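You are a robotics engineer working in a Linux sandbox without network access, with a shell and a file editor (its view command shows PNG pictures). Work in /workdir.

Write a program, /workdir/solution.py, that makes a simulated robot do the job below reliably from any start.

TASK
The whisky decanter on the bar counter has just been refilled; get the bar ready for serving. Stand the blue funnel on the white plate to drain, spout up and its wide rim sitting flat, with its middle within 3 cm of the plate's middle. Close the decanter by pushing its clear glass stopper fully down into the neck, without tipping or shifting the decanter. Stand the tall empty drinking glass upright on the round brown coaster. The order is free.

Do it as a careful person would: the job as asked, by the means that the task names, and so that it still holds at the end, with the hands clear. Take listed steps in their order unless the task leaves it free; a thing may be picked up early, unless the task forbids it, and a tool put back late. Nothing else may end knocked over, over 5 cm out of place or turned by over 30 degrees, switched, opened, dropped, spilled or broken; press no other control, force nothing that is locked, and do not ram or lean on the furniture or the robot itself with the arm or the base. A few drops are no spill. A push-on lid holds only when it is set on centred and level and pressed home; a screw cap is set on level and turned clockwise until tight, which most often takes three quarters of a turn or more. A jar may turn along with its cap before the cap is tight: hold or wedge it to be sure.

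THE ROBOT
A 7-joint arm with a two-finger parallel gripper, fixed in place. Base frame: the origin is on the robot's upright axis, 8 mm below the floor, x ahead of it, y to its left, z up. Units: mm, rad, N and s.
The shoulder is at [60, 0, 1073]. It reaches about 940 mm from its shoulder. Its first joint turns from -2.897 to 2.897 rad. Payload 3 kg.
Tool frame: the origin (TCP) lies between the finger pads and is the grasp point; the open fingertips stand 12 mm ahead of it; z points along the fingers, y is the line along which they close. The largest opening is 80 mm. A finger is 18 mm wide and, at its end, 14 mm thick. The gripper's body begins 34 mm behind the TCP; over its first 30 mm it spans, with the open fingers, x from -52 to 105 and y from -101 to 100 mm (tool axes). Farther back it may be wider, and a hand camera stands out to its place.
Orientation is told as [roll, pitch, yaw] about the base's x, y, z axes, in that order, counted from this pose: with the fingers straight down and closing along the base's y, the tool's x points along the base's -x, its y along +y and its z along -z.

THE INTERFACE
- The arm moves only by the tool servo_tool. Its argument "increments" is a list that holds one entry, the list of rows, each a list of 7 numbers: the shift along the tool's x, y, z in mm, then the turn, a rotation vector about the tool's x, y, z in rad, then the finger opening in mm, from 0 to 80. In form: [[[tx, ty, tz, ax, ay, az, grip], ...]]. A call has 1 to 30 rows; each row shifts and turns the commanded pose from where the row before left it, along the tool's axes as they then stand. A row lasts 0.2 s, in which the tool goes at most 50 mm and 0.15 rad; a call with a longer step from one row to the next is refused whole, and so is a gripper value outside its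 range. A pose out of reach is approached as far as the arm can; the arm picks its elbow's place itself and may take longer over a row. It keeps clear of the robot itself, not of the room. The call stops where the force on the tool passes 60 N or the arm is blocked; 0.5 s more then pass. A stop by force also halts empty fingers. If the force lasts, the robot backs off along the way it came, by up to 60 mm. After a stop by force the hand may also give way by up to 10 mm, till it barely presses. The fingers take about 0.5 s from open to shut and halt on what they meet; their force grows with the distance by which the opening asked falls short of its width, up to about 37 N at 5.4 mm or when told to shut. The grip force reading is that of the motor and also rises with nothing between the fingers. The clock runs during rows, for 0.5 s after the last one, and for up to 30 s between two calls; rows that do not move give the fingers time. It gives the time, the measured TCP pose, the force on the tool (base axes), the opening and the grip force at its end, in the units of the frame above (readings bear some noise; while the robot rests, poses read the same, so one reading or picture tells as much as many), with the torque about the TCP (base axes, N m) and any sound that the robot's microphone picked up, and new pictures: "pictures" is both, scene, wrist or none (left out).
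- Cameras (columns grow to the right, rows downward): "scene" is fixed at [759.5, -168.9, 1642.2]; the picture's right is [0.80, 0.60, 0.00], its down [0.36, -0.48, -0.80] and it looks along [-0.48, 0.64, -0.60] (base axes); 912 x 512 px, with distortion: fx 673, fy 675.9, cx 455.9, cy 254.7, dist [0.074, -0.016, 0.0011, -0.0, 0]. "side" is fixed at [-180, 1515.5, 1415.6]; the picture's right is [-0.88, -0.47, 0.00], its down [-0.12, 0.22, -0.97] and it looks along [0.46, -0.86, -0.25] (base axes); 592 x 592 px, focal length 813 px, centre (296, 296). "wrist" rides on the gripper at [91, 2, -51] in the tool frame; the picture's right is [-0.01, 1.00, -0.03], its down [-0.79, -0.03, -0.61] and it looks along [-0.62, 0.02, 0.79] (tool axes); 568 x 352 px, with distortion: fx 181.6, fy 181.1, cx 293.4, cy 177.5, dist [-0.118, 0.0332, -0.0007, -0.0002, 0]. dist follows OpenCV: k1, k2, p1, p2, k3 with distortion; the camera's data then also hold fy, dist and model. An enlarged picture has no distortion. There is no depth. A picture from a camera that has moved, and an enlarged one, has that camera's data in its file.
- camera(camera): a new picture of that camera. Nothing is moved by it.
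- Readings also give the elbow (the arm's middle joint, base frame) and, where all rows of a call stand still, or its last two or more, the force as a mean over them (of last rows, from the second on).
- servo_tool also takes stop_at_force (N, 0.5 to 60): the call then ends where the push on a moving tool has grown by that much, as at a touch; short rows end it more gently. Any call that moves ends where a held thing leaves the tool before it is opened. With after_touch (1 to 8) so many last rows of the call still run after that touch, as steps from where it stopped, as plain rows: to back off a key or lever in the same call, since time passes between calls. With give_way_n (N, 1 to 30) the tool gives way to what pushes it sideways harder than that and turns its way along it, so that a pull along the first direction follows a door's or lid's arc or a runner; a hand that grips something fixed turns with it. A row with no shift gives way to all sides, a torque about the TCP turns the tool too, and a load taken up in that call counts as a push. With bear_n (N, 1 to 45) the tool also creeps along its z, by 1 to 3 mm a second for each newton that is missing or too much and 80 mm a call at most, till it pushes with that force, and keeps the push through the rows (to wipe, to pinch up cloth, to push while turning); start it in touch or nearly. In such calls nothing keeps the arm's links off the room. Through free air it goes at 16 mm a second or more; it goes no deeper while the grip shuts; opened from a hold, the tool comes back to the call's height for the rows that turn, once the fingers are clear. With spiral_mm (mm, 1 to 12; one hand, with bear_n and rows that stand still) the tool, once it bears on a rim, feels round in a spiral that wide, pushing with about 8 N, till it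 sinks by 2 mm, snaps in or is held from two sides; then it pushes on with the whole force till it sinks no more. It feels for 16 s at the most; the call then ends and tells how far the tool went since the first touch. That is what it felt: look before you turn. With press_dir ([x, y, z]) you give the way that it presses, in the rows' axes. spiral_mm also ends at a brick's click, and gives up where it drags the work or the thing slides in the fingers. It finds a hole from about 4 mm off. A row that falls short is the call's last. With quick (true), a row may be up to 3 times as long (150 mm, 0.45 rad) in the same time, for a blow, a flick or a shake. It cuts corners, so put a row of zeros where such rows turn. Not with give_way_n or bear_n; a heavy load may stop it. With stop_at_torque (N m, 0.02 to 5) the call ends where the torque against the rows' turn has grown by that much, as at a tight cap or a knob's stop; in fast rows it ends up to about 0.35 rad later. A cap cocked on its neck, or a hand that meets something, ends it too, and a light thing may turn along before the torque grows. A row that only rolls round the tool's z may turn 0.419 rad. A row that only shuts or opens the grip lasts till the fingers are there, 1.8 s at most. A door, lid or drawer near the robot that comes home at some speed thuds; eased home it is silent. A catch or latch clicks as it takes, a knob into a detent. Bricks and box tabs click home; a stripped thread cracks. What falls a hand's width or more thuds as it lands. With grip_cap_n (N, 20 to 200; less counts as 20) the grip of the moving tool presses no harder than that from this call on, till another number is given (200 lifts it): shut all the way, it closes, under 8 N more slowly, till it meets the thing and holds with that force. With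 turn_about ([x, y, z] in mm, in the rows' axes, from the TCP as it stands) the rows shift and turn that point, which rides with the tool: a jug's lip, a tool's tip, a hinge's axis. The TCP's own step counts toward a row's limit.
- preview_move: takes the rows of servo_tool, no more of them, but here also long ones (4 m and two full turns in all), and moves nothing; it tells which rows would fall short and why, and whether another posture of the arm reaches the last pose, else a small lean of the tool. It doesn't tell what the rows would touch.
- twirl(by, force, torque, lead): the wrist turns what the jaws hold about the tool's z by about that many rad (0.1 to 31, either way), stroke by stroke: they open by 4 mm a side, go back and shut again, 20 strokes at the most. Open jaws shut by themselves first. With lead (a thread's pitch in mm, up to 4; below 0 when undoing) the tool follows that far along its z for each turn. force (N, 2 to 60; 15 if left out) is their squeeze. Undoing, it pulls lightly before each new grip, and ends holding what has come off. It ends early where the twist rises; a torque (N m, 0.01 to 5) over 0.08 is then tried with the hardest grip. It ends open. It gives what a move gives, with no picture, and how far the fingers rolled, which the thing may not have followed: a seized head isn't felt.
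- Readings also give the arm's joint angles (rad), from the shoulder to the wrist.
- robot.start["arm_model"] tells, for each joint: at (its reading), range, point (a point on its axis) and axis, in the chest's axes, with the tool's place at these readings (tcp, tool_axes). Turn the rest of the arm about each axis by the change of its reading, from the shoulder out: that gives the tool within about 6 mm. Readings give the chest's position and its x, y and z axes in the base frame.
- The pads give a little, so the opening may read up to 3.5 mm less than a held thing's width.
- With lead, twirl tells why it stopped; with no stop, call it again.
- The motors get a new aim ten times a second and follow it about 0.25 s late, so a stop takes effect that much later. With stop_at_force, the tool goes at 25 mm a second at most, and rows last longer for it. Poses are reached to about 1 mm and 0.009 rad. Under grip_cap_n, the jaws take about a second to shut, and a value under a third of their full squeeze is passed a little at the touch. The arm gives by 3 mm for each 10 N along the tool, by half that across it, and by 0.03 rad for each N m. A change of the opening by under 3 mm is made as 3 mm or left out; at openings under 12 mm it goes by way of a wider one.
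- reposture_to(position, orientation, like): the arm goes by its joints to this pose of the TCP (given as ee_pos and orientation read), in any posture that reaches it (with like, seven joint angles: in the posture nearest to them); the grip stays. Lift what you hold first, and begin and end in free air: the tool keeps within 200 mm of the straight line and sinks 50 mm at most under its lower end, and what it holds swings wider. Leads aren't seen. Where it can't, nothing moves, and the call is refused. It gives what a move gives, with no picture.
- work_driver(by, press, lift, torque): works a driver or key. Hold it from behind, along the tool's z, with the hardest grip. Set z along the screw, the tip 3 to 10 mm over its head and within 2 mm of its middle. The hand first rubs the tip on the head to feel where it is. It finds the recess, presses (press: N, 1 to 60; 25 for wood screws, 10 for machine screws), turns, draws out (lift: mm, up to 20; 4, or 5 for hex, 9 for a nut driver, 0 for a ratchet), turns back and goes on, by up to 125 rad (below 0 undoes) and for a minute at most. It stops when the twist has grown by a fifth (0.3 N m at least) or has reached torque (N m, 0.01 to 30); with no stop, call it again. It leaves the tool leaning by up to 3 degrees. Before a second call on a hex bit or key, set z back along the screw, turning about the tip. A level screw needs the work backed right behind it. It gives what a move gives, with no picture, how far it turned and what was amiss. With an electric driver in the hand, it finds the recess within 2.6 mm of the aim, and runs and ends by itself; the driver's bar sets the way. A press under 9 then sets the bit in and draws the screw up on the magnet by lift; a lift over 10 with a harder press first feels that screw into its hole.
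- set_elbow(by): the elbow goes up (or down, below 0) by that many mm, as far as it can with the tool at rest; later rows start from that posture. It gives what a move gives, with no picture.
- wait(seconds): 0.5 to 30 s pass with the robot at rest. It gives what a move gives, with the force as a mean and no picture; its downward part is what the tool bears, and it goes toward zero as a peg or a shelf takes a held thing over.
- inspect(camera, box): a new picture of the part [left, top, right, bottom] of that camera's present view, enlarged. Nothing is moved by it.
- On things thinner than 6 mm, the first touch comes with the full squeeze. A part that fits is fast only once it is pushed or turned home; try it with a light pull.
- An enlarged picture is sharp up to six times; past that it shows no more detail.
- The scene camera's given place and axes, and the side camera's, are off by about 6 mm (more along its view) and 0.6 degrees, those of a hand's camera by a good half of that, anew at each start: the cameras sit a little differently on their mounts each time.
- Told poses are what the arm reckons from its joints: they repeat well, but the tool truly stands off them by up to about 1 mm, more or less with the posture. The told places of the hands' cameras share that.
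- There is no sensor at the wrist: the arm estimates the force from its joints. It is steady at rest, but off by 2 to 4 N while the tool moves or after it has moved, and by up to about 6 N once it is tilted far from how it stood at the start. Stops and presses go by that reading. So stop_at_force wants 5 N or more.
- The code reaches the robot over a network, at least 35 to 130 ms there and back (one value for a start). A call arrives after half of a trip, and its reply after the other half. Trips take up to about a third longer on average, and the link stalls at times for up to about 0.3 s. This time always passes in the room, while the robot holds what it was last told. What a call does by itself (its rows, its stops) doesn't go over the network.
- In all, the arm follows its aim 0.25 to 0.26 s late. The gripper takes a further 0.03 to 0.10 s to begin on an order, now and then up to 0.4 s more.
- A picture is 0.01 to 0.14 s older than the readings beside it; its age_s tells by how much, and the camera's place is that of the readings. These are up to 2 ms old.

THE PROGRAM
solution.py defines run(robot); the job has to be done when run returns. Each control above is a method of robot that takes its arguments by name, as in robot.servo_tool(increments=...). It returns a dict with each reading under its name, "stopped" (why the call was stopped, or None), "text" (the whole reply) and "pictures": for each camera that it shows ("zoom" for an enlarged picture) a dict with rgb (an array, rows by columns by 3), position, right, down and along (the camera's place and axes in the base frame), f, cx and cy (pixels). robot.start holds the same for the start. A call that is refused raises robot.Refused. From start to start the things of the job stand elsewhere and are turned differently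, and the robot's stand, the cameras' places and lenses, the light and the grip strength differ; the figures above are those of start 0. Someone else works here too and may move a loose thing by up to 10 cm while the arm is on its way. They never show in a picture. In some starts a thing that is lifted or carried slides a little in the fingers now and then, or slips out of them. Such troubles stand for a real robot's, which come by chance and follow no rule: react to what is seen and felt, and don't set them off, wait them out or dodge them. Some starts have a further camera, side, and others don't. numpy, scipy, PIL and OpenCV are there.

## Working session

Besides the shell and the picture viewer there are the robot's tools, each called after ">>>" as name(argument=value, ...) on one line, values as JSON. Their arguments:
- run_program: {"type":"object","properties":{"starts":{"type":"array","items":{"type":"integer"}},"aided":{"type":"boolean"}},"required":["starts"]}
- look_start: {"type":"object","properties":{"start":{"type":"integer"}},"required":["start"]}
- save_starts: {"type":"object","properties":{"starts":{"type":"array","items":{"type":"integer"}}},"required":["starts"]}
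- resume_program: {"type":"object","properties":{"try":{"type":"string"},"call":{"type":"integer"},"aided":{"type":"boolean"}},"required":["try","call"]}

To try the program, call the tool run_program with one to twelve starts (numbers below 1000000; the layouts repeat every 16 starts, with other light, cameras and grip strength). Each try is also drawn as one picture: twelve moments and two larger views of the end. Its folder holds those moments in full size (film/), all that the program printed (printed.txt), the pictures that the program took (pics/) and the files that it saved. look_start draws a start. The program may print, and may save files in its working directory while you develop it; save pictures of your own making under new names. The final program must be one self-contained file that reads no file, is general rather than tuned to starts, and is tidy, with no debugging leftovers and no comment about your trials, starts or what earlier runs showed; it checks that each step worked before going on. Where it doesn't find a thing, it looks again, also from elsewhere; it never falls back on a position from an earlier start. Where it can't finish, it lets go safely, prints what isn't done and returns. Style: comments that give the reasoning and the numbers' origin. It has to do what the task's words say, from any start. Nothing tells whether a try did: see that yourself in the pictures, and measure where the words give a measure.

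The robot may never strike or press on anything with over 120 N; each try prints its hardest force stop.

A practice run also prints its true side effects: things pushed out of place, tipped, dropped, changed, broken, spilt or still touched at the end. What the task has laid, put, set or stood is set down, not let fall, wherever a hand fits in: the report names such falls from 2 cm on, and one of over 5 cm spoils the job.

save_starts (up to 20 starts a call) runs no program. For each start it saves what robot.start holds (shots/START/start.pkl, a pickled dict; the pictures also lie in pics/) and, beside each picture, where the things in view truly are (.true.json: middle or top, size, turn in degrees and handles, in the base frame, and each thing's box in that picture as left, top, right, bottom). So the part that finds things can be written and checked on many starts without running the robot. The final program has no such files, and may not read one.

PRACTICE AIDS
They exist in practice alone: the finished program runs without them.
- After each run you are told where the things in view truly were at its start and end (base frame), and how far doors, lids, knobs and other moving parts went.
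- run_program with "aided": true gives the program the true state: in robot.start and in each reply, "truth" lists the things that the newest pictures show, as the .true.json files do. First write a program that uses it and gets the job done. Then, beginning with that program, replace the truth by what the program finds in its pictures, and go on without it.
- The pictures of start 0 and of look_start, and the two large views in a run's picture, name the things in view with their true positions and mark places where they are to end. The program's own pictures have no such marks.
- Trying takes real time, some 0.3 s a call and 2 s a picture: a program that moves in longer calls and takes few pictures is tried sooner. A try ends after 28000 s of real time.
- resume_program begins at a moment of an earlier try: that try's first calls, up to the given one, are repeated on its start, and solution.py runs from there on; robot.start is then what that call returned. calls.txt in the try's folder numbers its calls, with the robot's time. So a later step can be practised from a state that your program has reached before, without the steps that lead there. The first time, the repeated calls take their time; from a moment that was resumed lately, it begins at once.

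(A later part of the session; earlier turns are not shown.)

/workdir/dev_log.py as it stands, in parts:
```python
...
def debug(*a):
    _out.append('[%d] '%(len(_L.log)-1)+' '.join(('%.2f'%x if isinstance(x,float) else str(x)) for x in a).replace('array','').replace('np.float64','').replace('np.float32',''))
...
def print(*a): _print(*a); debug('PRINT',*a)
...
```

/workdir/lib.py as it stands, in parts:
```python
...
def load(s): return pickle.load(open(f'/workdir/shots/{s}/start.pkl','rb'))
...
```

>>> run_program(starts=[100,101,102,103,104,105,106,107,108,109,110,111])

```text
start 100: the program ran to its end; ended at 213 s after 109 calls; force stops 0; side effects: none; picture: runs/016_start100/film.png
truly, at the start (base frame, mm): funnel middle [342.0, 499.0, 973.0], turned -25.0 degrees; side plate middle [173.0, 657.0, 921.0], turned -24.0 degrees; crystal decanter middle [450.0, 246.0, 1014.0], turned -34.0 degrees; highball glass middle [447.0, 611.0, 983.0], turned -48.0 degrees; coaster middle [314.0, 882.0, 914.0], turned -92.0 degrees; whisky tumbler middle [526.0, 569.0, 1448.0], turned -40.0 degrees; decanter stopper middle [517.0, 439.0, 949.0], turned -44.0 degrees; drink can middle [591.0, 364.0, 972.0], turned 63.0 degrees
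truly, at the end (base frame, mm): funnel middle [174.0, 659.0, 979.0], turned -5.0 degrees; side plate middle [173.0, 657.0, 921.0], turned -24.0 degrees; crystal decanter middle [450.0, 247.0, 1014.0], turned -34.0 degrees; highball glass middle [314.0, 884.0, 990.0], turned -63.0 degrees; coaster middle [314.0, 882.0, 914.0], turned -92.0 degrees; decanter stopper middle [450.0, 247.0, 1134.0], turned 36.0 degrees; drink can middle [591.0, 364.0, 972.0], turned 63.0 degrees; whisky tumbler middle [526.0, 569.0, 1448.0], turned -40.0 degrees
truly, parts that move: left bar cabinet drawer slides from 0 (shut) to 408 (open) mm: 0 at the start, 0 to 0 on the way, 0 at the end
The bar is ready.

start 101: the program ran to its end; ended at 317 s after 203 calls; force stops 0; side effects: none; picture: runs/016_start101/film.png
truly, at the start (base frame, mm): funnel middle [429.0, 331.0, 981.0], turned 174.0 degrees; side plate middle [227.0, 430.0, 928.0], turned 41.0 degrees; crystal decanter middle [501.0, 148.0, 1022.0], turned -23.0 degrees; highball glass middle [496.0, 490.0, 991.0], turned 166.0 degrees; coaster middle [326.0, 725.0, 922.0], turned 79.0 degrees; whisky tumbler middle [602.0, 454.0, 1455.0], turned -36.0 degrees; whisky tumbler middle [511.0, 528.0, 1455.0], turned -45.0 degrees; whisky tumbler middle [422.0, 601.0, 1455.0], turned -30.0 degrees
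truly, at the end (base frame, mm): funnel middle [407.0, 404.0, 981.0], turned -150.0 degrees; side plate middle [224.0, 430.0, 928.0], turned 42.0 degrees; crystal decanter middle [501.0, 148.0, 1022.0], turned -23.0 degrees; highball glass middle [325.0, 724.0, 998.0], turned -174.0 degrees; coaster middle [326.0, 725.0, 922.0], turned 79.0 degrees; whisky tumbler middle [422.0, 601.0, 1455.0], turned -30.0 degrees
truly, parts that move: left bar cabinet drawer slides from 0 (shut) to 408 (open) mm: 0 at the start, 0 to 0 on the way, 0 at the end; middle bar cabinet drawer slides from 0 (shut) to 334 (open) mm: 0 at the start, 0 to 0 on the way, 0 at the end
Looking again, because the funnel slipped out of the fingers.
Looking again, because the funnel is no longer where it was.
Looking again, because the funnel is no longer where it was.
Looking again, because the fingers shut to 0 mm, not on the funnel.
Not done: the funnel is not in its place at the plate.

start 102: the program ran to its end; ended at 218 s after 113 calls; force stops 0; side effects: none; picture: runs/016_start102/film.png
truly, at the start (base frame, mm): funnel middle [328.0, 432.0, 984.0], turned -141.0 degrees; side plate middle [179.0, 664.0, 932.0], turned 85.0 degrees; crystal decanter middle [430.0, 268.0, 1026.0], turned -130.0 degrees; highball glass middle [417.0, 555.0, 995.0], turned -64.0 degrees; coaster middle [346.0, 884.0, 925.0], turned -28.0 degrees; whisky tumbler middle [427.0, 652.0, 1459.0], turned -51.0 degrees
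truly, at the end (base frame, mm): funnel middle [180.0, 665.0, 991.0], turned -120.0 degrees; side plate middle [179.0, 664.0, 932.0], turned 85.0 degrees; crystal decanter middle [430.0, 267.0, 1026.0], turned -130.0 degrees; highball glass middle [345.0, 881.0, 1002.0], turned -71.0 degrees; coaster middle [346.0, 884.0, 925.0], turned -28.0 degrees; decanter stopper middle [430.0, 267.0, 1145.0], turned -41.0 degrees; whisky tumbler middle [509.0, 568.0, 1459.0], turned -43.0 degrees
truly, parts that move: left bar cabinet drawer slides from 0 (shut) to 408 (open) mm: 0 at the start, 0 to 0 on the way, 0 at the end
The bar is ready.

start 103: the program ran to its end; ended at 207 s after 107 calls; force stops 0; side effects: none; picture: runs/016_start103/film.png
truly, at the start (base frame, mm): funnel middle [424.0, 350.0, 968.0], turned -130.0 degrees; side plate middle [257.0, 519.0, 915.0], turned 101.0 degrees; crystal decanter middle [523.0, 220.0, 1009.0], turned -138.0 degrees; highball glass middle [471.0, 554.0, 978.0], turned 37.0 degrees; coaster middle [391.0, 790.0, 909.0], turned 167.0 degrees; whisky tumbler middle [512.0, 598.0, 1443.0], turned -56.0 degrees; whisky tumbler middle [440.0, 686.0, 1443.0], turned -41.0 degrees
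truly, at the end (base frame, mm): funnel middle [259.0, 521.0, 974.0], turned -82.0 degrees; side plate middle [257.0, 519.0, 915.0], turned 101.0 degrees; crystal decanter middle [523.0, 220.0, 1009.0], turned -138.0 degrees; highball glass middle [389.0, 788.0, 985.0], turned 50.0 degrees; coaster middle [391.0, 790.0, 909.0], turned 167.0 degrees; decanter stopper middle [523.0, 220.0, 1128.0], turned -2.0 degrees; drink can middle [666.0, 343.0, 966.0], turned 88.0 degrees
truly, parts that move: left bar cabinet drawer slides from 0 (shut) to 408 (open) mm: 0 at the start, 0 to 0 on the way, 0 at the end
The bar is ready.

start 104: the program ran to its end; ended at 213 s after 111 calls; force stops 0; side effects: none; picture: runs/016_start104/film.png
truly, at the start (base frame, mm): funnel middle [246.0, 412.0, 979.0], turned 141.0 degrees; side plate middle [69.0, 667.0, 926.0], turned -48.0 degrees; crystal decanter middle [389.0, 294.0, 1020.0], turned -180.0 degrees; highball glass middle [407.0, 609.0, 989.0], turned 143.0 degrees; coaster middle [393.0, 815.0, 920.0], turned 69.0 degrees; whisky tumbler middle [397.0, 669.0, 1453.0], turned -49.0 degrees; whisky tumbler middle [482.0, 587.0, 1453.0], turned -41.0 degrees
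truly, at the end (base frame, mm): funnel middle [69.0, 665.0, 985.0], turned -162.0 degrees; side plate middle [69.0, 667.0, 926.0], turned -48.0 degrees; crystal decanter middle [389.0, 294.0, 1020.0], turned -180.0 degrees; highball glass middle [393.0, 815.0, 996.0], turned 145.0 degrees; coaster middle [393.0, 815.0, 920.0], turned 69.0 degrees; decanter stopper middle [389.0, 293.0, 1139.0], turned -25.0 degrees; whisky tumbler middle [482.0, 587.0, 1453.0], turned -41.0 degrees
truly, parts that move: left bar cabinet drawer slides from 0 (shut) to 408 (open) mm: 0 at the start, 0 to 0 on the way, 0 at the end
The bar is ready.

start 105: the program ran to its end; ended at 225 s after 117 calls; force stops 0; side effects: none; picture: runs/016_start105/film.png
truly, at the start (base frame, mm): funnel middle [501.0, 88.0, 971.0], turned -162.0 degrees; side plate middle [457.0, 367.0, 919.0], turned 137.0 degrees; crystal decanter middle [635.0, -28.0, 1012.0], turned -170.0 degrees; highball glass middle [698.0, 228.0, 981.0], turned -176.0 degrees; coaster middle [657.0, 557.0, 912.0], turned 17.0 degrees
truly, at the end (base frame, mm): funnel middle [456.0, 368.0, 977.0], turned -127.0 degrees; side plate middle [457.0, 367.0, 919.0], turned 137.0 degrees; crystal decanter middle [636.0, -28.0, 1012.0], turned -170.0 degrees; highball glass middle [657.0, 557.0, 988.0], turned -143.0 degrees; coaster middle [657.0, 557.0, 912.0], turned 17.0 degrees; decanter stopper middle [636.0, -28.0, 1132.0], turned 83.0 degrees; whisky tumbler middle [788.0, 181.0, 1446.0], turned -49.0 degrees
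truly, parts that move: left bar cabinet drawer slides from 0 (shut) to 408 (open) mm: 0 at the start, 0 to 0 on the way, 0 at the end; middle bar cabinet drawer slides from 0 (shut) to 334 (open) mm: 0 at the start, 0 to 0 on the way, 0 at the end
The bar is ready.

start 106: the program ran to its end; ended at 200 s after 110 calls; force stops 0; side effects: none; picture: runs/016_start106/film.png
truly, at the start (base frame, mm): funnel middle [341.0, 504.0, 969.0], turned -130.0 degrees; side plate middle [106.0, 456.0, 916.0], turned -120.0 degrees; crystal decanter middle [563.0, 410.0, 1010.0], turned -177.0 degrees; highball glass middle [321.0, 678.0, 979.0], turned -12.0 degrees; coaster middle [169.0, 755.0, 910.0], turned -114.0 degrees
truly, at the end (base frame, mm): funnel middle [105.0, 457.0, 975.0], turned -108.0 degrees; side plate middle [106.0, 456.0, 916.0], turned -120.0 degrees; crystal decanter middle [563.0, 409.0, 1010.0], turned -177.0 degrees; highball glass middle [168.0, 755.0, 986.0], turned 14.0 degrees; coaster middle [169.0, 755.0, 910.0], turned -114.0 degrees; decanter stopper middle [563.0, 409.0, 1129.0], turned -17.0 degrees; wine bottle middle [727.0, 533.0, 1056.0], turned 38.0 degrees
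truly, parts that move: left bar cabinet drawer slides from 0 (shut) to 408 (open) mm: 0 at the start, 0 to 0 on the way, 0 at the end
The bar is ready.

start 107: the program ran to its end; ended at 212 s after 116 calls; force stops 0; side effects: none; picture: runs/016_start107/film.png
truly, at the start (base frame, mm): funnel middle [313.0, 320.0, 978.0], turned -51.0 degrees; side plate middle [152.0, 461.0, 926.0], turned -39.0 degrees; crystal decanter middle [456.0, 143.0, 1019.0], turned -142.0 degrees; highball glass middle [419.0, 535.0, 988.0], turned -77.0 degrees; coaster middle [242.0, 726.0, 919.0], turned 83.0 degrees; whisky tumbler middle [525.0, 469.0, 1453.0], turned -35.0 degrees; whisky tumbler middle [433.0, 542.0, 1453.0], turned -44.0 degrees; decanter stopper middle [528.0, 339.0, 954.0], turned -39.0 degrees; succulent middle [648.0, 309.0, 968.0], turned -158.0 degrees; marmalade jar middle [562.0, 489.0, 972.0], turned 41.0 degrees; wine cork middle [605.0, 419.0, 938.0], turned -39.0 degrees
truly, at the end (base frame, mm): funnel middle [153.0, 462.0, 984.0], turned -21.0 degrees; side plate middle [152.0, 461.0, 926.0], turned -39.0 degrees; crystal decanter middle [456.0, 143.0, 1019.0], turned -142.0 degrees; highball glass middle [241.0, 725.0, 995.0], turned -58.0 degrees; coaster middle [242.0, 726.0, 919.0], turned 83.0 degrees; decanter stopper middle [456.0, 143.0, 1139.0], turned -36.0 degrees; succulent middle [648.0, 309.0, 968.0], turned -158.0 degrees; whisky tumbler middle [525.0, 469.0, 1453.0], turned -35.0 degrees
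truly, parts that move: left glass cabinet right door turns from 0 (shut) to 92 (open) degrees: 0 at the start, 0 to 0 on the way, 0 at the end; left glass cabinet left door turns from 0 (shut) to 92 (open) degrees: 0 at the start, 0 to 0 on the way, 0 at the end; left bar cabinet drawer slides from 0 (shut) to 408 (open) mm: 0 at the start, 0 to 0 on the way, 0 at the end
The bar is ready.

start 108: the program ran to its end; ended at 209 s after 115 calls; force stops 0; side effects: none; picture: runs/016_start108/film.png
truly, at the start (base frame, mm): funnel middle [514.0, 135.0, 985.0], turned 114.0 degrees; side plate middle [587.0, 384.0, 933.0], turned -146.0 degrees; crystal decanter middle [533.0, -53.0, 1027.0], turned 65.0 degrees; highball glass middle [740.0, 183.0, 996.0], turned 86.0 degrees; coaster middle [864.0, 290.0, 926.0], turned -170.0 degrees; whisky tumbler middle [783.0, 313.0, 1460.0], turned -80.0 degrees
truly, at the end (base frame, mm): funnel middle [588.0, 384.0, 992.0], turned 124.0 degrees; side plate middle [587.0, 384.0, 933.0], turned -146.0 degrees; crystal decanter middle [533.0, -53.0, 1027.0], turned 65.0 degrees; highball glass middle [864.0, 289.0, 1003.0], turned 91.0 degrees; coaster middle [864.0, 290.0, 926.0], turned -170.0 degrees; decanter stopper middle [533.0, -53.0, 1146.0], turned -78.0 degrees; whisky tumbler middle [784.0, -33.0, 1460.0], turned -82.0 degrees
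truly, parts that move: left bar cabinet drawer slides from 0 (shut) to 408 (open) mm: 0 at the start, 0 to 0 on the way, 0 at the end
The bar is ready.

start 109: the program ran to its end; ended at 333 s after 180 calls; force stops 0; side effects: none; picture: runs/016_start109/film.png
truly, at the start (base frame, mm): funnel middle [245.0, 435.0, 987.0], turned -48.0 degrees; side plate middle [116.0, 594.0, 934.0], turned 38.0 degrees; crystal decanter middle [384.0, 334.0, 1028.0], turned 144.0 degrees; highball glass middle [441.0, 589.0, 997.0], turned -38.0 degrees; coaster middle [173.0, 801.0, 928.0], turned 123.0 degrees; decanter stopper middle [486.0, 436.0, 962.0], turned -48.0 degrees; green tea box middle [596.0, 340.0, 984.0], turned -130.0 degrees; wine cork middle [574.0, 502.0, 946.0], turned -48.0 degrees
truly, at the end (base frame, mm): funnel middle [116.0, 595.0, 993.0], turned -18.0 degrees; side plate middle [116.0, 594.0, 934.0], turned 38.0 degrees; crystal decanter middle [384.0, 334.0, 1028.0], turned 144.0 degrees; highball glass middle [176.0, 799.0, 1004.0], turned -29.0 degrees; coaster middle [173.0, 801.0, 928.0], turned 123.0 degrees; decanter stopper middle [384.0, 334.0, 1147.0], turned 60.0 degrees; green tea box middle [596.0, 340.0, 984.0], turned -130.0 degrees
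truly, parts that move: left bar cabinet drawer slides from 0 (shut) to 408 (open) mm: 0 at the start, 0 to 0 on the way, 0 at the end
Looking again, because the funnel slipped out of the fingers.
Looking again, because the stopper slipped out of the fingers.
The bar is ready.

start 110: the program ran to its end; ended at 256 s after 131 calls; force stops 0; side effects: none; picture: runs/016_start110/film.png
truly, at the start (base frame, mm): funnel middle [281.0, 240.0, 972.0], turned -102.0 degrees; side plate middle [99.0, 523.0, 919.0], turned -125.0 degrees; crystal decanter middle [427.0, 134.0, 1013.0], turned 91.0 degrees; highball glass middle [394.0, 496.0, 982.0], turned -25.0 degrees; coaster middle [218.0, 701.0, 913.0], turned 62.0 degrees; whisky tumbler middle [478.0, 439.0, 1447.0], turned -38.0 degrees; whisky tumbler middle [390.0, 516.0, 1447.0], turned -47.0 degrees; shot glass middle [492.0, 571.0, 1432.0], turned -56.0 degrees; whisky tumbler middle [304.0, 592.0, 1447.0], turned -32.0 degrees; decanter stopper middle [474.0, 309.0, 947.0], turned -42.0 degrees; oregano jar middle [585.0, 183.0, 957.0], turned -89.0 degrees
truly, at the end (base frame, mm): funnel middle [98.0, 525.0, 978.0], turned 36.0 degrees; side plate middle [99.0, 523.0, 919.0], turned -125.0 degrees; crystal decanter middle [428.0, 134.0, 1013.0], turned 91.0 degrees; highball glass middle [218.0, 701.0, 989.0], turned -13.0 degrees; coaster middle [218.0, 701.0, 913.0], turned 62.0 degrees; decanter stopper middle [428.0, 134.0, 1132.0], turned -34.0 degrees; oregano jar middle [585.0, 183.0, 957.0], turned -89.0 degrees; whisky tumbler middle [478.0, 439.0, 1447.0], turned -38.0 degrees
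truly, parts that move: left glass cabinet left door turns from 0 (shut) to 92 (open) degrees: 11.7 at the start, 11.7 to 11.7 on the way, 11.7 at the end; left glass cabinet right door turns from 0 (shut) to 92 (open) degrees: 0 at the start, 0 to 0 on the way, 0 at the end; left bar cabinet drawer slides from 0 (shut) to 408 (open) mm: 0 at the start, 0 to 0 on the way, 0 at the end
The bar is ready.

start 111: the program ran to its end; ended at 214 s after 112 calls; force stops 0; side effects: none; picture: runs/016_start111/film.png
truly, at the start (base frame, mm): funnel middle [465.0, 120.0, 975.0], turned 68.0 degrees; side plate middle [509.0, 359.0, 923.0], turned -179.0 degrees; crystal decanter middle [444.0, -81.0, 1016.0], turned -137.0 degrees; highball glass middle [683.0, 162.0, 985.0], turned 125.0 degrees; coaster middle [703.0, 416.0, 916.0], turned -32.0 degrees; decanter stopper middle [641.0, 0.0, 951.0], turned -88.0 degrees
truly, at the end (base frame, mm): funnel middle [511.0, 360.0, 982.0], turned 119.0 degrees; side plate middle [509.0, 359.0, 923.0], turned -179.0 degrees; crystal decanter middle [444.0, -82.0, 1016.0], turned -137.0 degrees; highball glass middle [702.0, 415.0, 992.0], turned 135.0 degrees; coaster middle [703.0, 416.0, 916.0], turned -32.0 degrees; decanter stopper middle [444.0, -82.0, 1135.0], turned -94.0 degrees
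truly, parts that move: left bar cabinet drawer slides from 0 (shut) to 408 (open) mm: 0 at the start, 0 to 0 on the way, 0 at the end
The bar is ready.
```

```bash
cd /workdir && cut -c1-110 runs/016_start101/debug.txt | grep -v -E "coaster|glass \[|decanter \[|stopper \[" ; cat lg.py t24.py
```

```text
[26] plate [161.  91.   0.] 0.67
[26] funnel [392. 146.   0.] 0.70 0.00
[26] [0.7 0.9 0.8 0.8 0.7 0.8 0.8]
[26] head glass 0.85 -3.14 58.87 0.00 0.00 -0.00
[29] close glass 0.91 [ 2.5 -0.5  0. ]
[33] gap 64.00 [ 0.  -0.7  1.1]
[34] head glass 0.85 -3.14 38.67 0.00
[39]   ! stopped in row 24: the force on the tool changed b | heard: None
[40]   ! stopped in row 5: the force on the tool changed by | heard: None
[40] touch [-0.6  0.9 -0.5] 64.00
[43] head funnel 0.40 -3.14 39.19 0.08 0.00 -0.00
[46] close funnel 0.85 [0. 0. 0.]
[50] gap 16.80 [-0.7 -1.   1.2]
[51] head funnel 0.40 -3.14 79.30 0.00
[53]   ! stopped in row 7: the held thing left the tool; th | heard: None
[53] PRINT Looking again, because the funnel slipped out of the fingers.
[75] plate [159.  93.   0.] 0.61
[75] funnel [294. 150.   0.] 0.65 0.05
[75] [0.6 0.7 0.7 0.4 0.6 0.8 0.9]
[75] head funnel 0.40 -3.14 36.01 0.00 0.00 -0.00
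[78] close funnel 0.27 [ 2.5 -7.5  0. ]
[81] wide funnel 0.74 [-4.4  1.3  0. ]
[82] close funnel 0.32 [-9.5  5.5  0. ]
[82] PRINT Looking again, because the funnel is no longer where it was.
[106] plate [159.  93.   0.] 0.61
[106] funnel [289. 147.   0.] 0.63 0.05
[106] [0.6 0.8 0.7 0.3 0.6 0.7 0.9]
[106] head stopper 0.05 0 29.46 -0.08 0.00 -0.00
[111] close stopper 0.63 [ 0.  -0.5  0. ]
[115] gap 47.60 [-0.2  0.8  1.5]
[116] head stopper 0.05 0 25.16 0.00
[121] close decanter 0.64 [0. 0. 0.]
[123] close stopper 0.55 [ 0.2 -0.5 -0.5]
[125]   ! stopped in row 21: the force on the tool changed b | heard: snap
[126]   ! stopped in row 4: the force on the tool changed by | heard: None
[126] touch [-0.9 -0.4 -0. ] 47.60
[130] head funnel 0.40 -3.14 36.41 0.00 0.00 -0.00
[135] close funnel 0.29 [ 2.5 -7.   0. ]
[138] wide funnel 0.75 [-4.4  2.9  0. ]
[139] close funnel 0.30 [-10.   2.   0.]
[139] PRINT Looking again, because the funnel is no longer where it was.
[163] plate [160.  94.   0.] 0.61
[163] funnel [289. 147.   0.] 0.64 0.08
[163] [0.6 0.7 0.7 0.3 0.6 0.6 0.6]
[163] head funnel 0.50 -3.14 48.90 -0.08 0.00 -0.00
[166] close funnel 0.28 [-10.    2.5   0. ]
[169] wide funnel 0.75 [-4.4  2.9  0. ]
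[170] close funnel 0.34 [-10.   1.   0.]
[170] head funnel 0.40 -3.14 42.73 -0.40 0.00 -0.00
[172] close funnel 0.42 [-4.   1.5  0. ]
[175] wide funnel 0.74 [10.  -2.3  0. ]
[176] close funnel 0.34 [-9.5  1.   0. ]
[180] gap 0.00 [-0.8 -1.1  0.8]
[180] PRINT Looking again, because the fingers shut to 0 mm, not on the funnel.
[203] plate [159.  93.   0.] 0.71
[203] funnel [318. 190.   0.] 0.65 0.00
[203] [0.6 0.7 0.8 0.8 0.6 0.6 0.6]
[203] PRINT Not done: the funnel is not in its place at the plate.
[203] cpu 50
import sys,pickle,numpy as np
np.set_printoptions(precision=1,suppress=True,linewidth=200)
L=pickle.load(open(f'runs/{sys.argv[1]}/log.pkl','rb'));a,b=int(sys.argv[2]),int(sys.argv[3]);key=sys.argv[4:] 
for i,(n,kw,r) in enumerate(L):
    if a<=i<=b:
        print(i,n[:5],len(kw.get('increments',[[]])[0]),r.get('t'),r.get('ee_pos'),r.get('force'),r.get('finger_gap'),r.get('stopped') or '',r.get('heard') or '',[(t['name'][-7:],t['centre'],t['tilt']) for t in r.get('truth') or [] if any(k in t['name'] for k in key)])
from lib import *
d=sys.argv[1];L=load_run('runs/'+d);V,err=views_of(L);ims=[]
for c in map(int,sys.argv[2:]):
    for v in V:
        if v.call==c: im=v.rgb[...,::-1].copy();cv2.putText(im,str(c),(5,40),0,1.4,(0,255,255),3);ims.append(im)
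cv2.imwrite('v/a.png',tile(ims,3,400,300))
```

View /workdir/runs/016_start101/film.png

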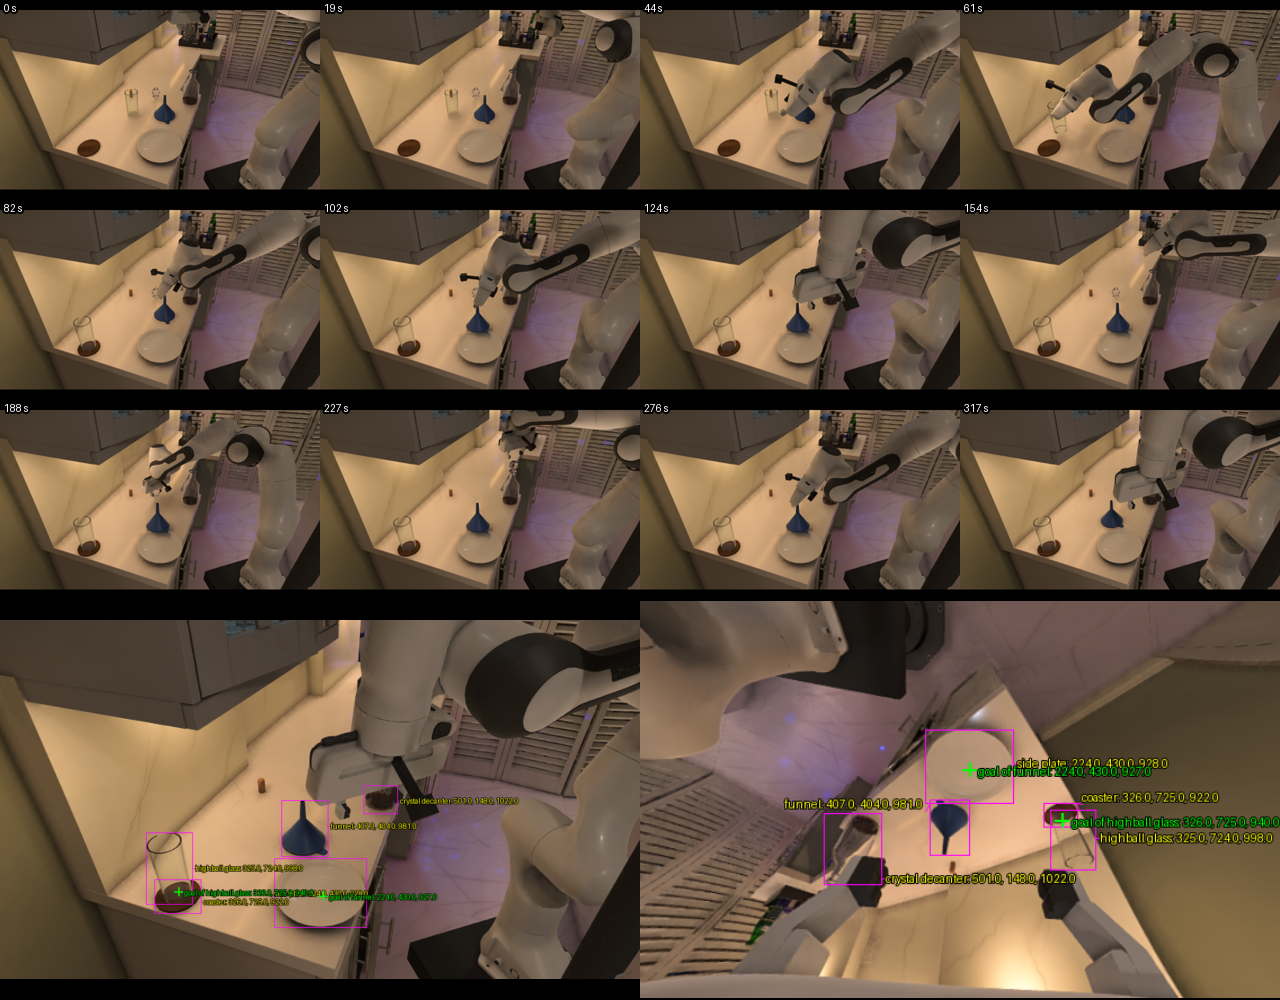

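```bash
cd /workdir && python3 lg.py 016_start101 50 56 | cut -c1-130; python3 t24.py 016_start101 78 80 81 82 172 176; grep -E "PRINT|left|heard: [^N]" runs/016_start109/debug.txt | cut -c1-110; grep -E "wide|close" runs/016_start110/debug.txt | cut -c1-80
```

```text
50 servo 3 88.5 [436.2, 329.8, 1017.1] [-0.7, -1.0, 1.2] 16.8   []
51 servo 13 91.7 [437.0, 330.0, 1061.0] [0.3, -0.7, -0.7] 16.8   []
52 servo 18 96.1 [340.1, 393.8, 1062.7] [0.9, -0.5, 4.5] 14.3   []
53 servo 18 97.8 [312.8, 407.9, 1089.1] [0.0, -1.3, 0.2] 0.0 stopped in row 7: the held thing left the tool; the commanded pose is
54 servo 9 100.2 [313.0, 407.4, 1118.6] [0.3, -0.4, -0.6] 0.0   []
55 servo 3 101.8 [312.2, 407.7, 1118.7] [0.4, -0.2, -0.2] 80.1   []
56 repos 0 103.5 [175.8, 432.8, 1263.3] [0.7, -0.6, -1.0] 80.1   []
[54] PRINT Looking again, because the funnel slipped out of the fingers.
[106]   ! stopped in row 11: the held thing left the tool; t | heard: None
[106] PRINT Looking again, because the stopper slipped out of the fingers.
[156]   ! None | heard: snap
[180] PRINT The bar is ready.
[36] close glass 0.90 [0.  1.5 0. ]
[45] close coaster 0.66 [0.5 1.  0. ]
[55] close funnel 0.85 [0.5 0.  0. ]
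[65] close plate 0.64 [-0.5 -1.   0. ]
[75] close stopper 0.64 [-1.5 -0.5  0. ]
[85] close decanter 0.68 [-0.5  0.   0. ]
[87] close stopper 0.55 [ 0.   0.  -0.5]
```

View /workdir/v/a.png

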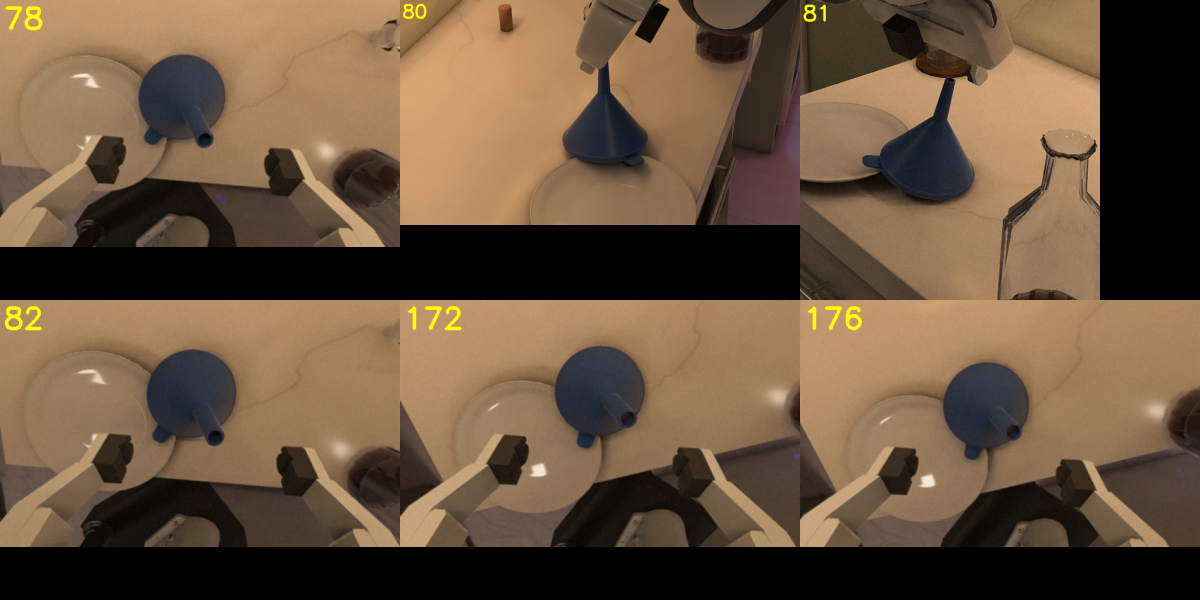

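```bash
cd /workdir && cat > t28.py <<'E'
import sys,glob,pickle,re,numpy as np
np.set_printoptions(precision=1,suppress=True,linewidth=200)
n=0
for d in sorted(glob.glob('runs/0*')):
    if not any(d[5:].startswith(a) for a in sys.argv[1:]): continue
    try: L=pickle.load(open(d+'/log.pkl','rb'));D=open(d+'/debug.txt').read().splitlines()
    except Exception: continue
    n+=1
    for l in D:
        if not l.startswith('['): continue
        i=int(l[1:l.index(']')])
        if '] gap' in l: g=i
        if 'slipped' in l:
            p0=np.array(L[g][2]['ee_pos']);t0=L[g][2]['t']
            print(d[5:],l.split()[6],' | '.join('%.1fs h%.0f z%.0f g%.1f'%(r['t']-t0,np.hypot(*(r['ee_pos']-p0)[:2]),r['ee_pos'][2]-p0[2],r['finger_gap']) for _,_,r in L[g:i+1] if 'ee_pos' in r))
print(n)
E
python3 t28.py 008 009 010 011 012 013 016; cat slides.py; python3 slides.py 012 | cut -c1-200; python3 slides.py 013 | cut -c1-200
```

```text
010_start57 glass 0.0s h0 z0 g64.6 | 2.3s h0 z30 g63.1 | 5.1s h51 z34 g0.0
012_start78 glass 0.0s h0 z0 g64.0 | 2.4s h1 z28 g64.0 | 5.1s h52 z32 g0.0
012_start78 funnel 0.0s h0 z0 g16.8 | 2.9s h0 z40 g13.6 | 7.7s h86 z44 g13.6 | 11.7s h154 z60 g13.6 | 15.6s h235 z61 g13.6 | 18.4s h301 z54 g0.0
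013_start81 stopper 0.0s h0 z0 g48.0 | 2.6s h2 z39 g0.0
016_start101 funnel 0.0s h0 z0 g16.8 | 3.2s h1 z44 g16.8 | 7.6s h115 z46 g14.3 | 9.3s h146 z72 g0.0
016_start109 funnel 0.0s h0 z0 g16.8 | 3.2s h0 z43 g17.8
016_start109 stopper 0.0s h0 z0 g47.9 | 3.3s h1 z44 g47.9 | 6.6s h96 z44 g0.0
50
"""events from truth: slides in hand, things moved by others"""
from lib import *
for d in sorted(glob.glob(f'runs/{sys.argv[1]}*')):
    L=pickle.load(open(d+'/log.pkl','rb'));prev={};last={};out=[];start={}
    for i,(n,kw,r) in enumerate(L):
        if 'ee_pos' not in r: continue
        A=axes_of(r['orientation'])
        for t in r.get('truth') or []:
            if sum(x['name']==t['name'] for x in r['truth'])>1 or t['name']=='drink can' or 'centre' not in t or t['centre'][2]>1300 or t['centre'][2]<890: continue
            nm=t['name'];c=np.array(t['centre']);rel=(c-r['ee_pos'])@A
            held=3<r['finger_gap']<70 and np.linalg.norm(rel)<85 and r.get('gripper_force',0)>10
            if held and nm in prev:
                if np.linalg.norm(rel-prev[nm][0])>2.2 or abs(t['tilt']-prev[nm][1])>1: out.append(f"[{i}] {nm[-7:]} slid {(A@(rel-prev[nm][0])).round()} tilt {t['tilt']} at {np.linalg.norm(c-start[nm]):.0f}")
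            elif nm in last and np.linalg.norm(c-last[nm])>3: out.append(f"[{i}] {nm[-9:]} {'fell' if nm in prev else 'MOVED'} {(c-last[nm]).round()} tilt {t['tilt']} dist {np.linalg.norm(last[nm]-tcp):.0f}>{np.linalg.norm(last[nm]-r['ee_pos']):.0f} t={r['t']}")
            if held: start[nm]=start[nm] if nm in prev else c;prev[nm]=rel,t['tilt']
            else: prev.pop(nm,None)
            last[nm]=c
        tcp=np.array(r['ee_pos'])
    print(d[5:],'; '.join(out))
012_start67 [42] funnel MOVED [62. 78.  0.] tilt 0 dist 271>115 t=73.4
012_start68 [33] l glass slid [ -0.   1. -12.] tilt 0 at 16
012_start69 [55] funnel fell [  0.   0. -12.] tilt 0 dist 38>38 t=100.8
012_start70 
012_start72 
012_start73 
012_start74 
012_start75 
012_start76 
012_start77 
012_start78 [42] all glass fell [-23.   9. -28.] tilt 0 dist 57>81 t=73.7; [100] funnel fell [ 4. 11.  0.] tilt 0 dist 38>78 t=181.9; [139] funnel slid [ -1.   2. -39.] tilt 0 at 2; [143] funnel fell 
012_start79 
013_start78 
013_start80 
013_start81 [69] r stopper fell [-5.  8.  1.] tilt 11 dist 13>52 t=126.0; [70] r stopper MOVED [ 5. -5. -1.] tilt 0 dist 52>82 t=129.0
013_start82 [82]  decanter MOVED [-3. -1.  0.] tilt 0 dist 132>132 t=164.7
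013_start83 
013_start84 
013_start85 [45] funnel MOVED [68. -2.  0.] tilt 0 dist 419>100 t=81.8
013_start86 [37] l glass slid [-0.  2. -1.] tilt 2 at 307
013_start87 
013_start88 [81] stopper slid [-1. -0. -0.] tilt 3 at 262
013_start89 
013_start90 [48] funnel MOVED [-50.  35.   0.] tilt 0 dist 263>99 t=78.3
```

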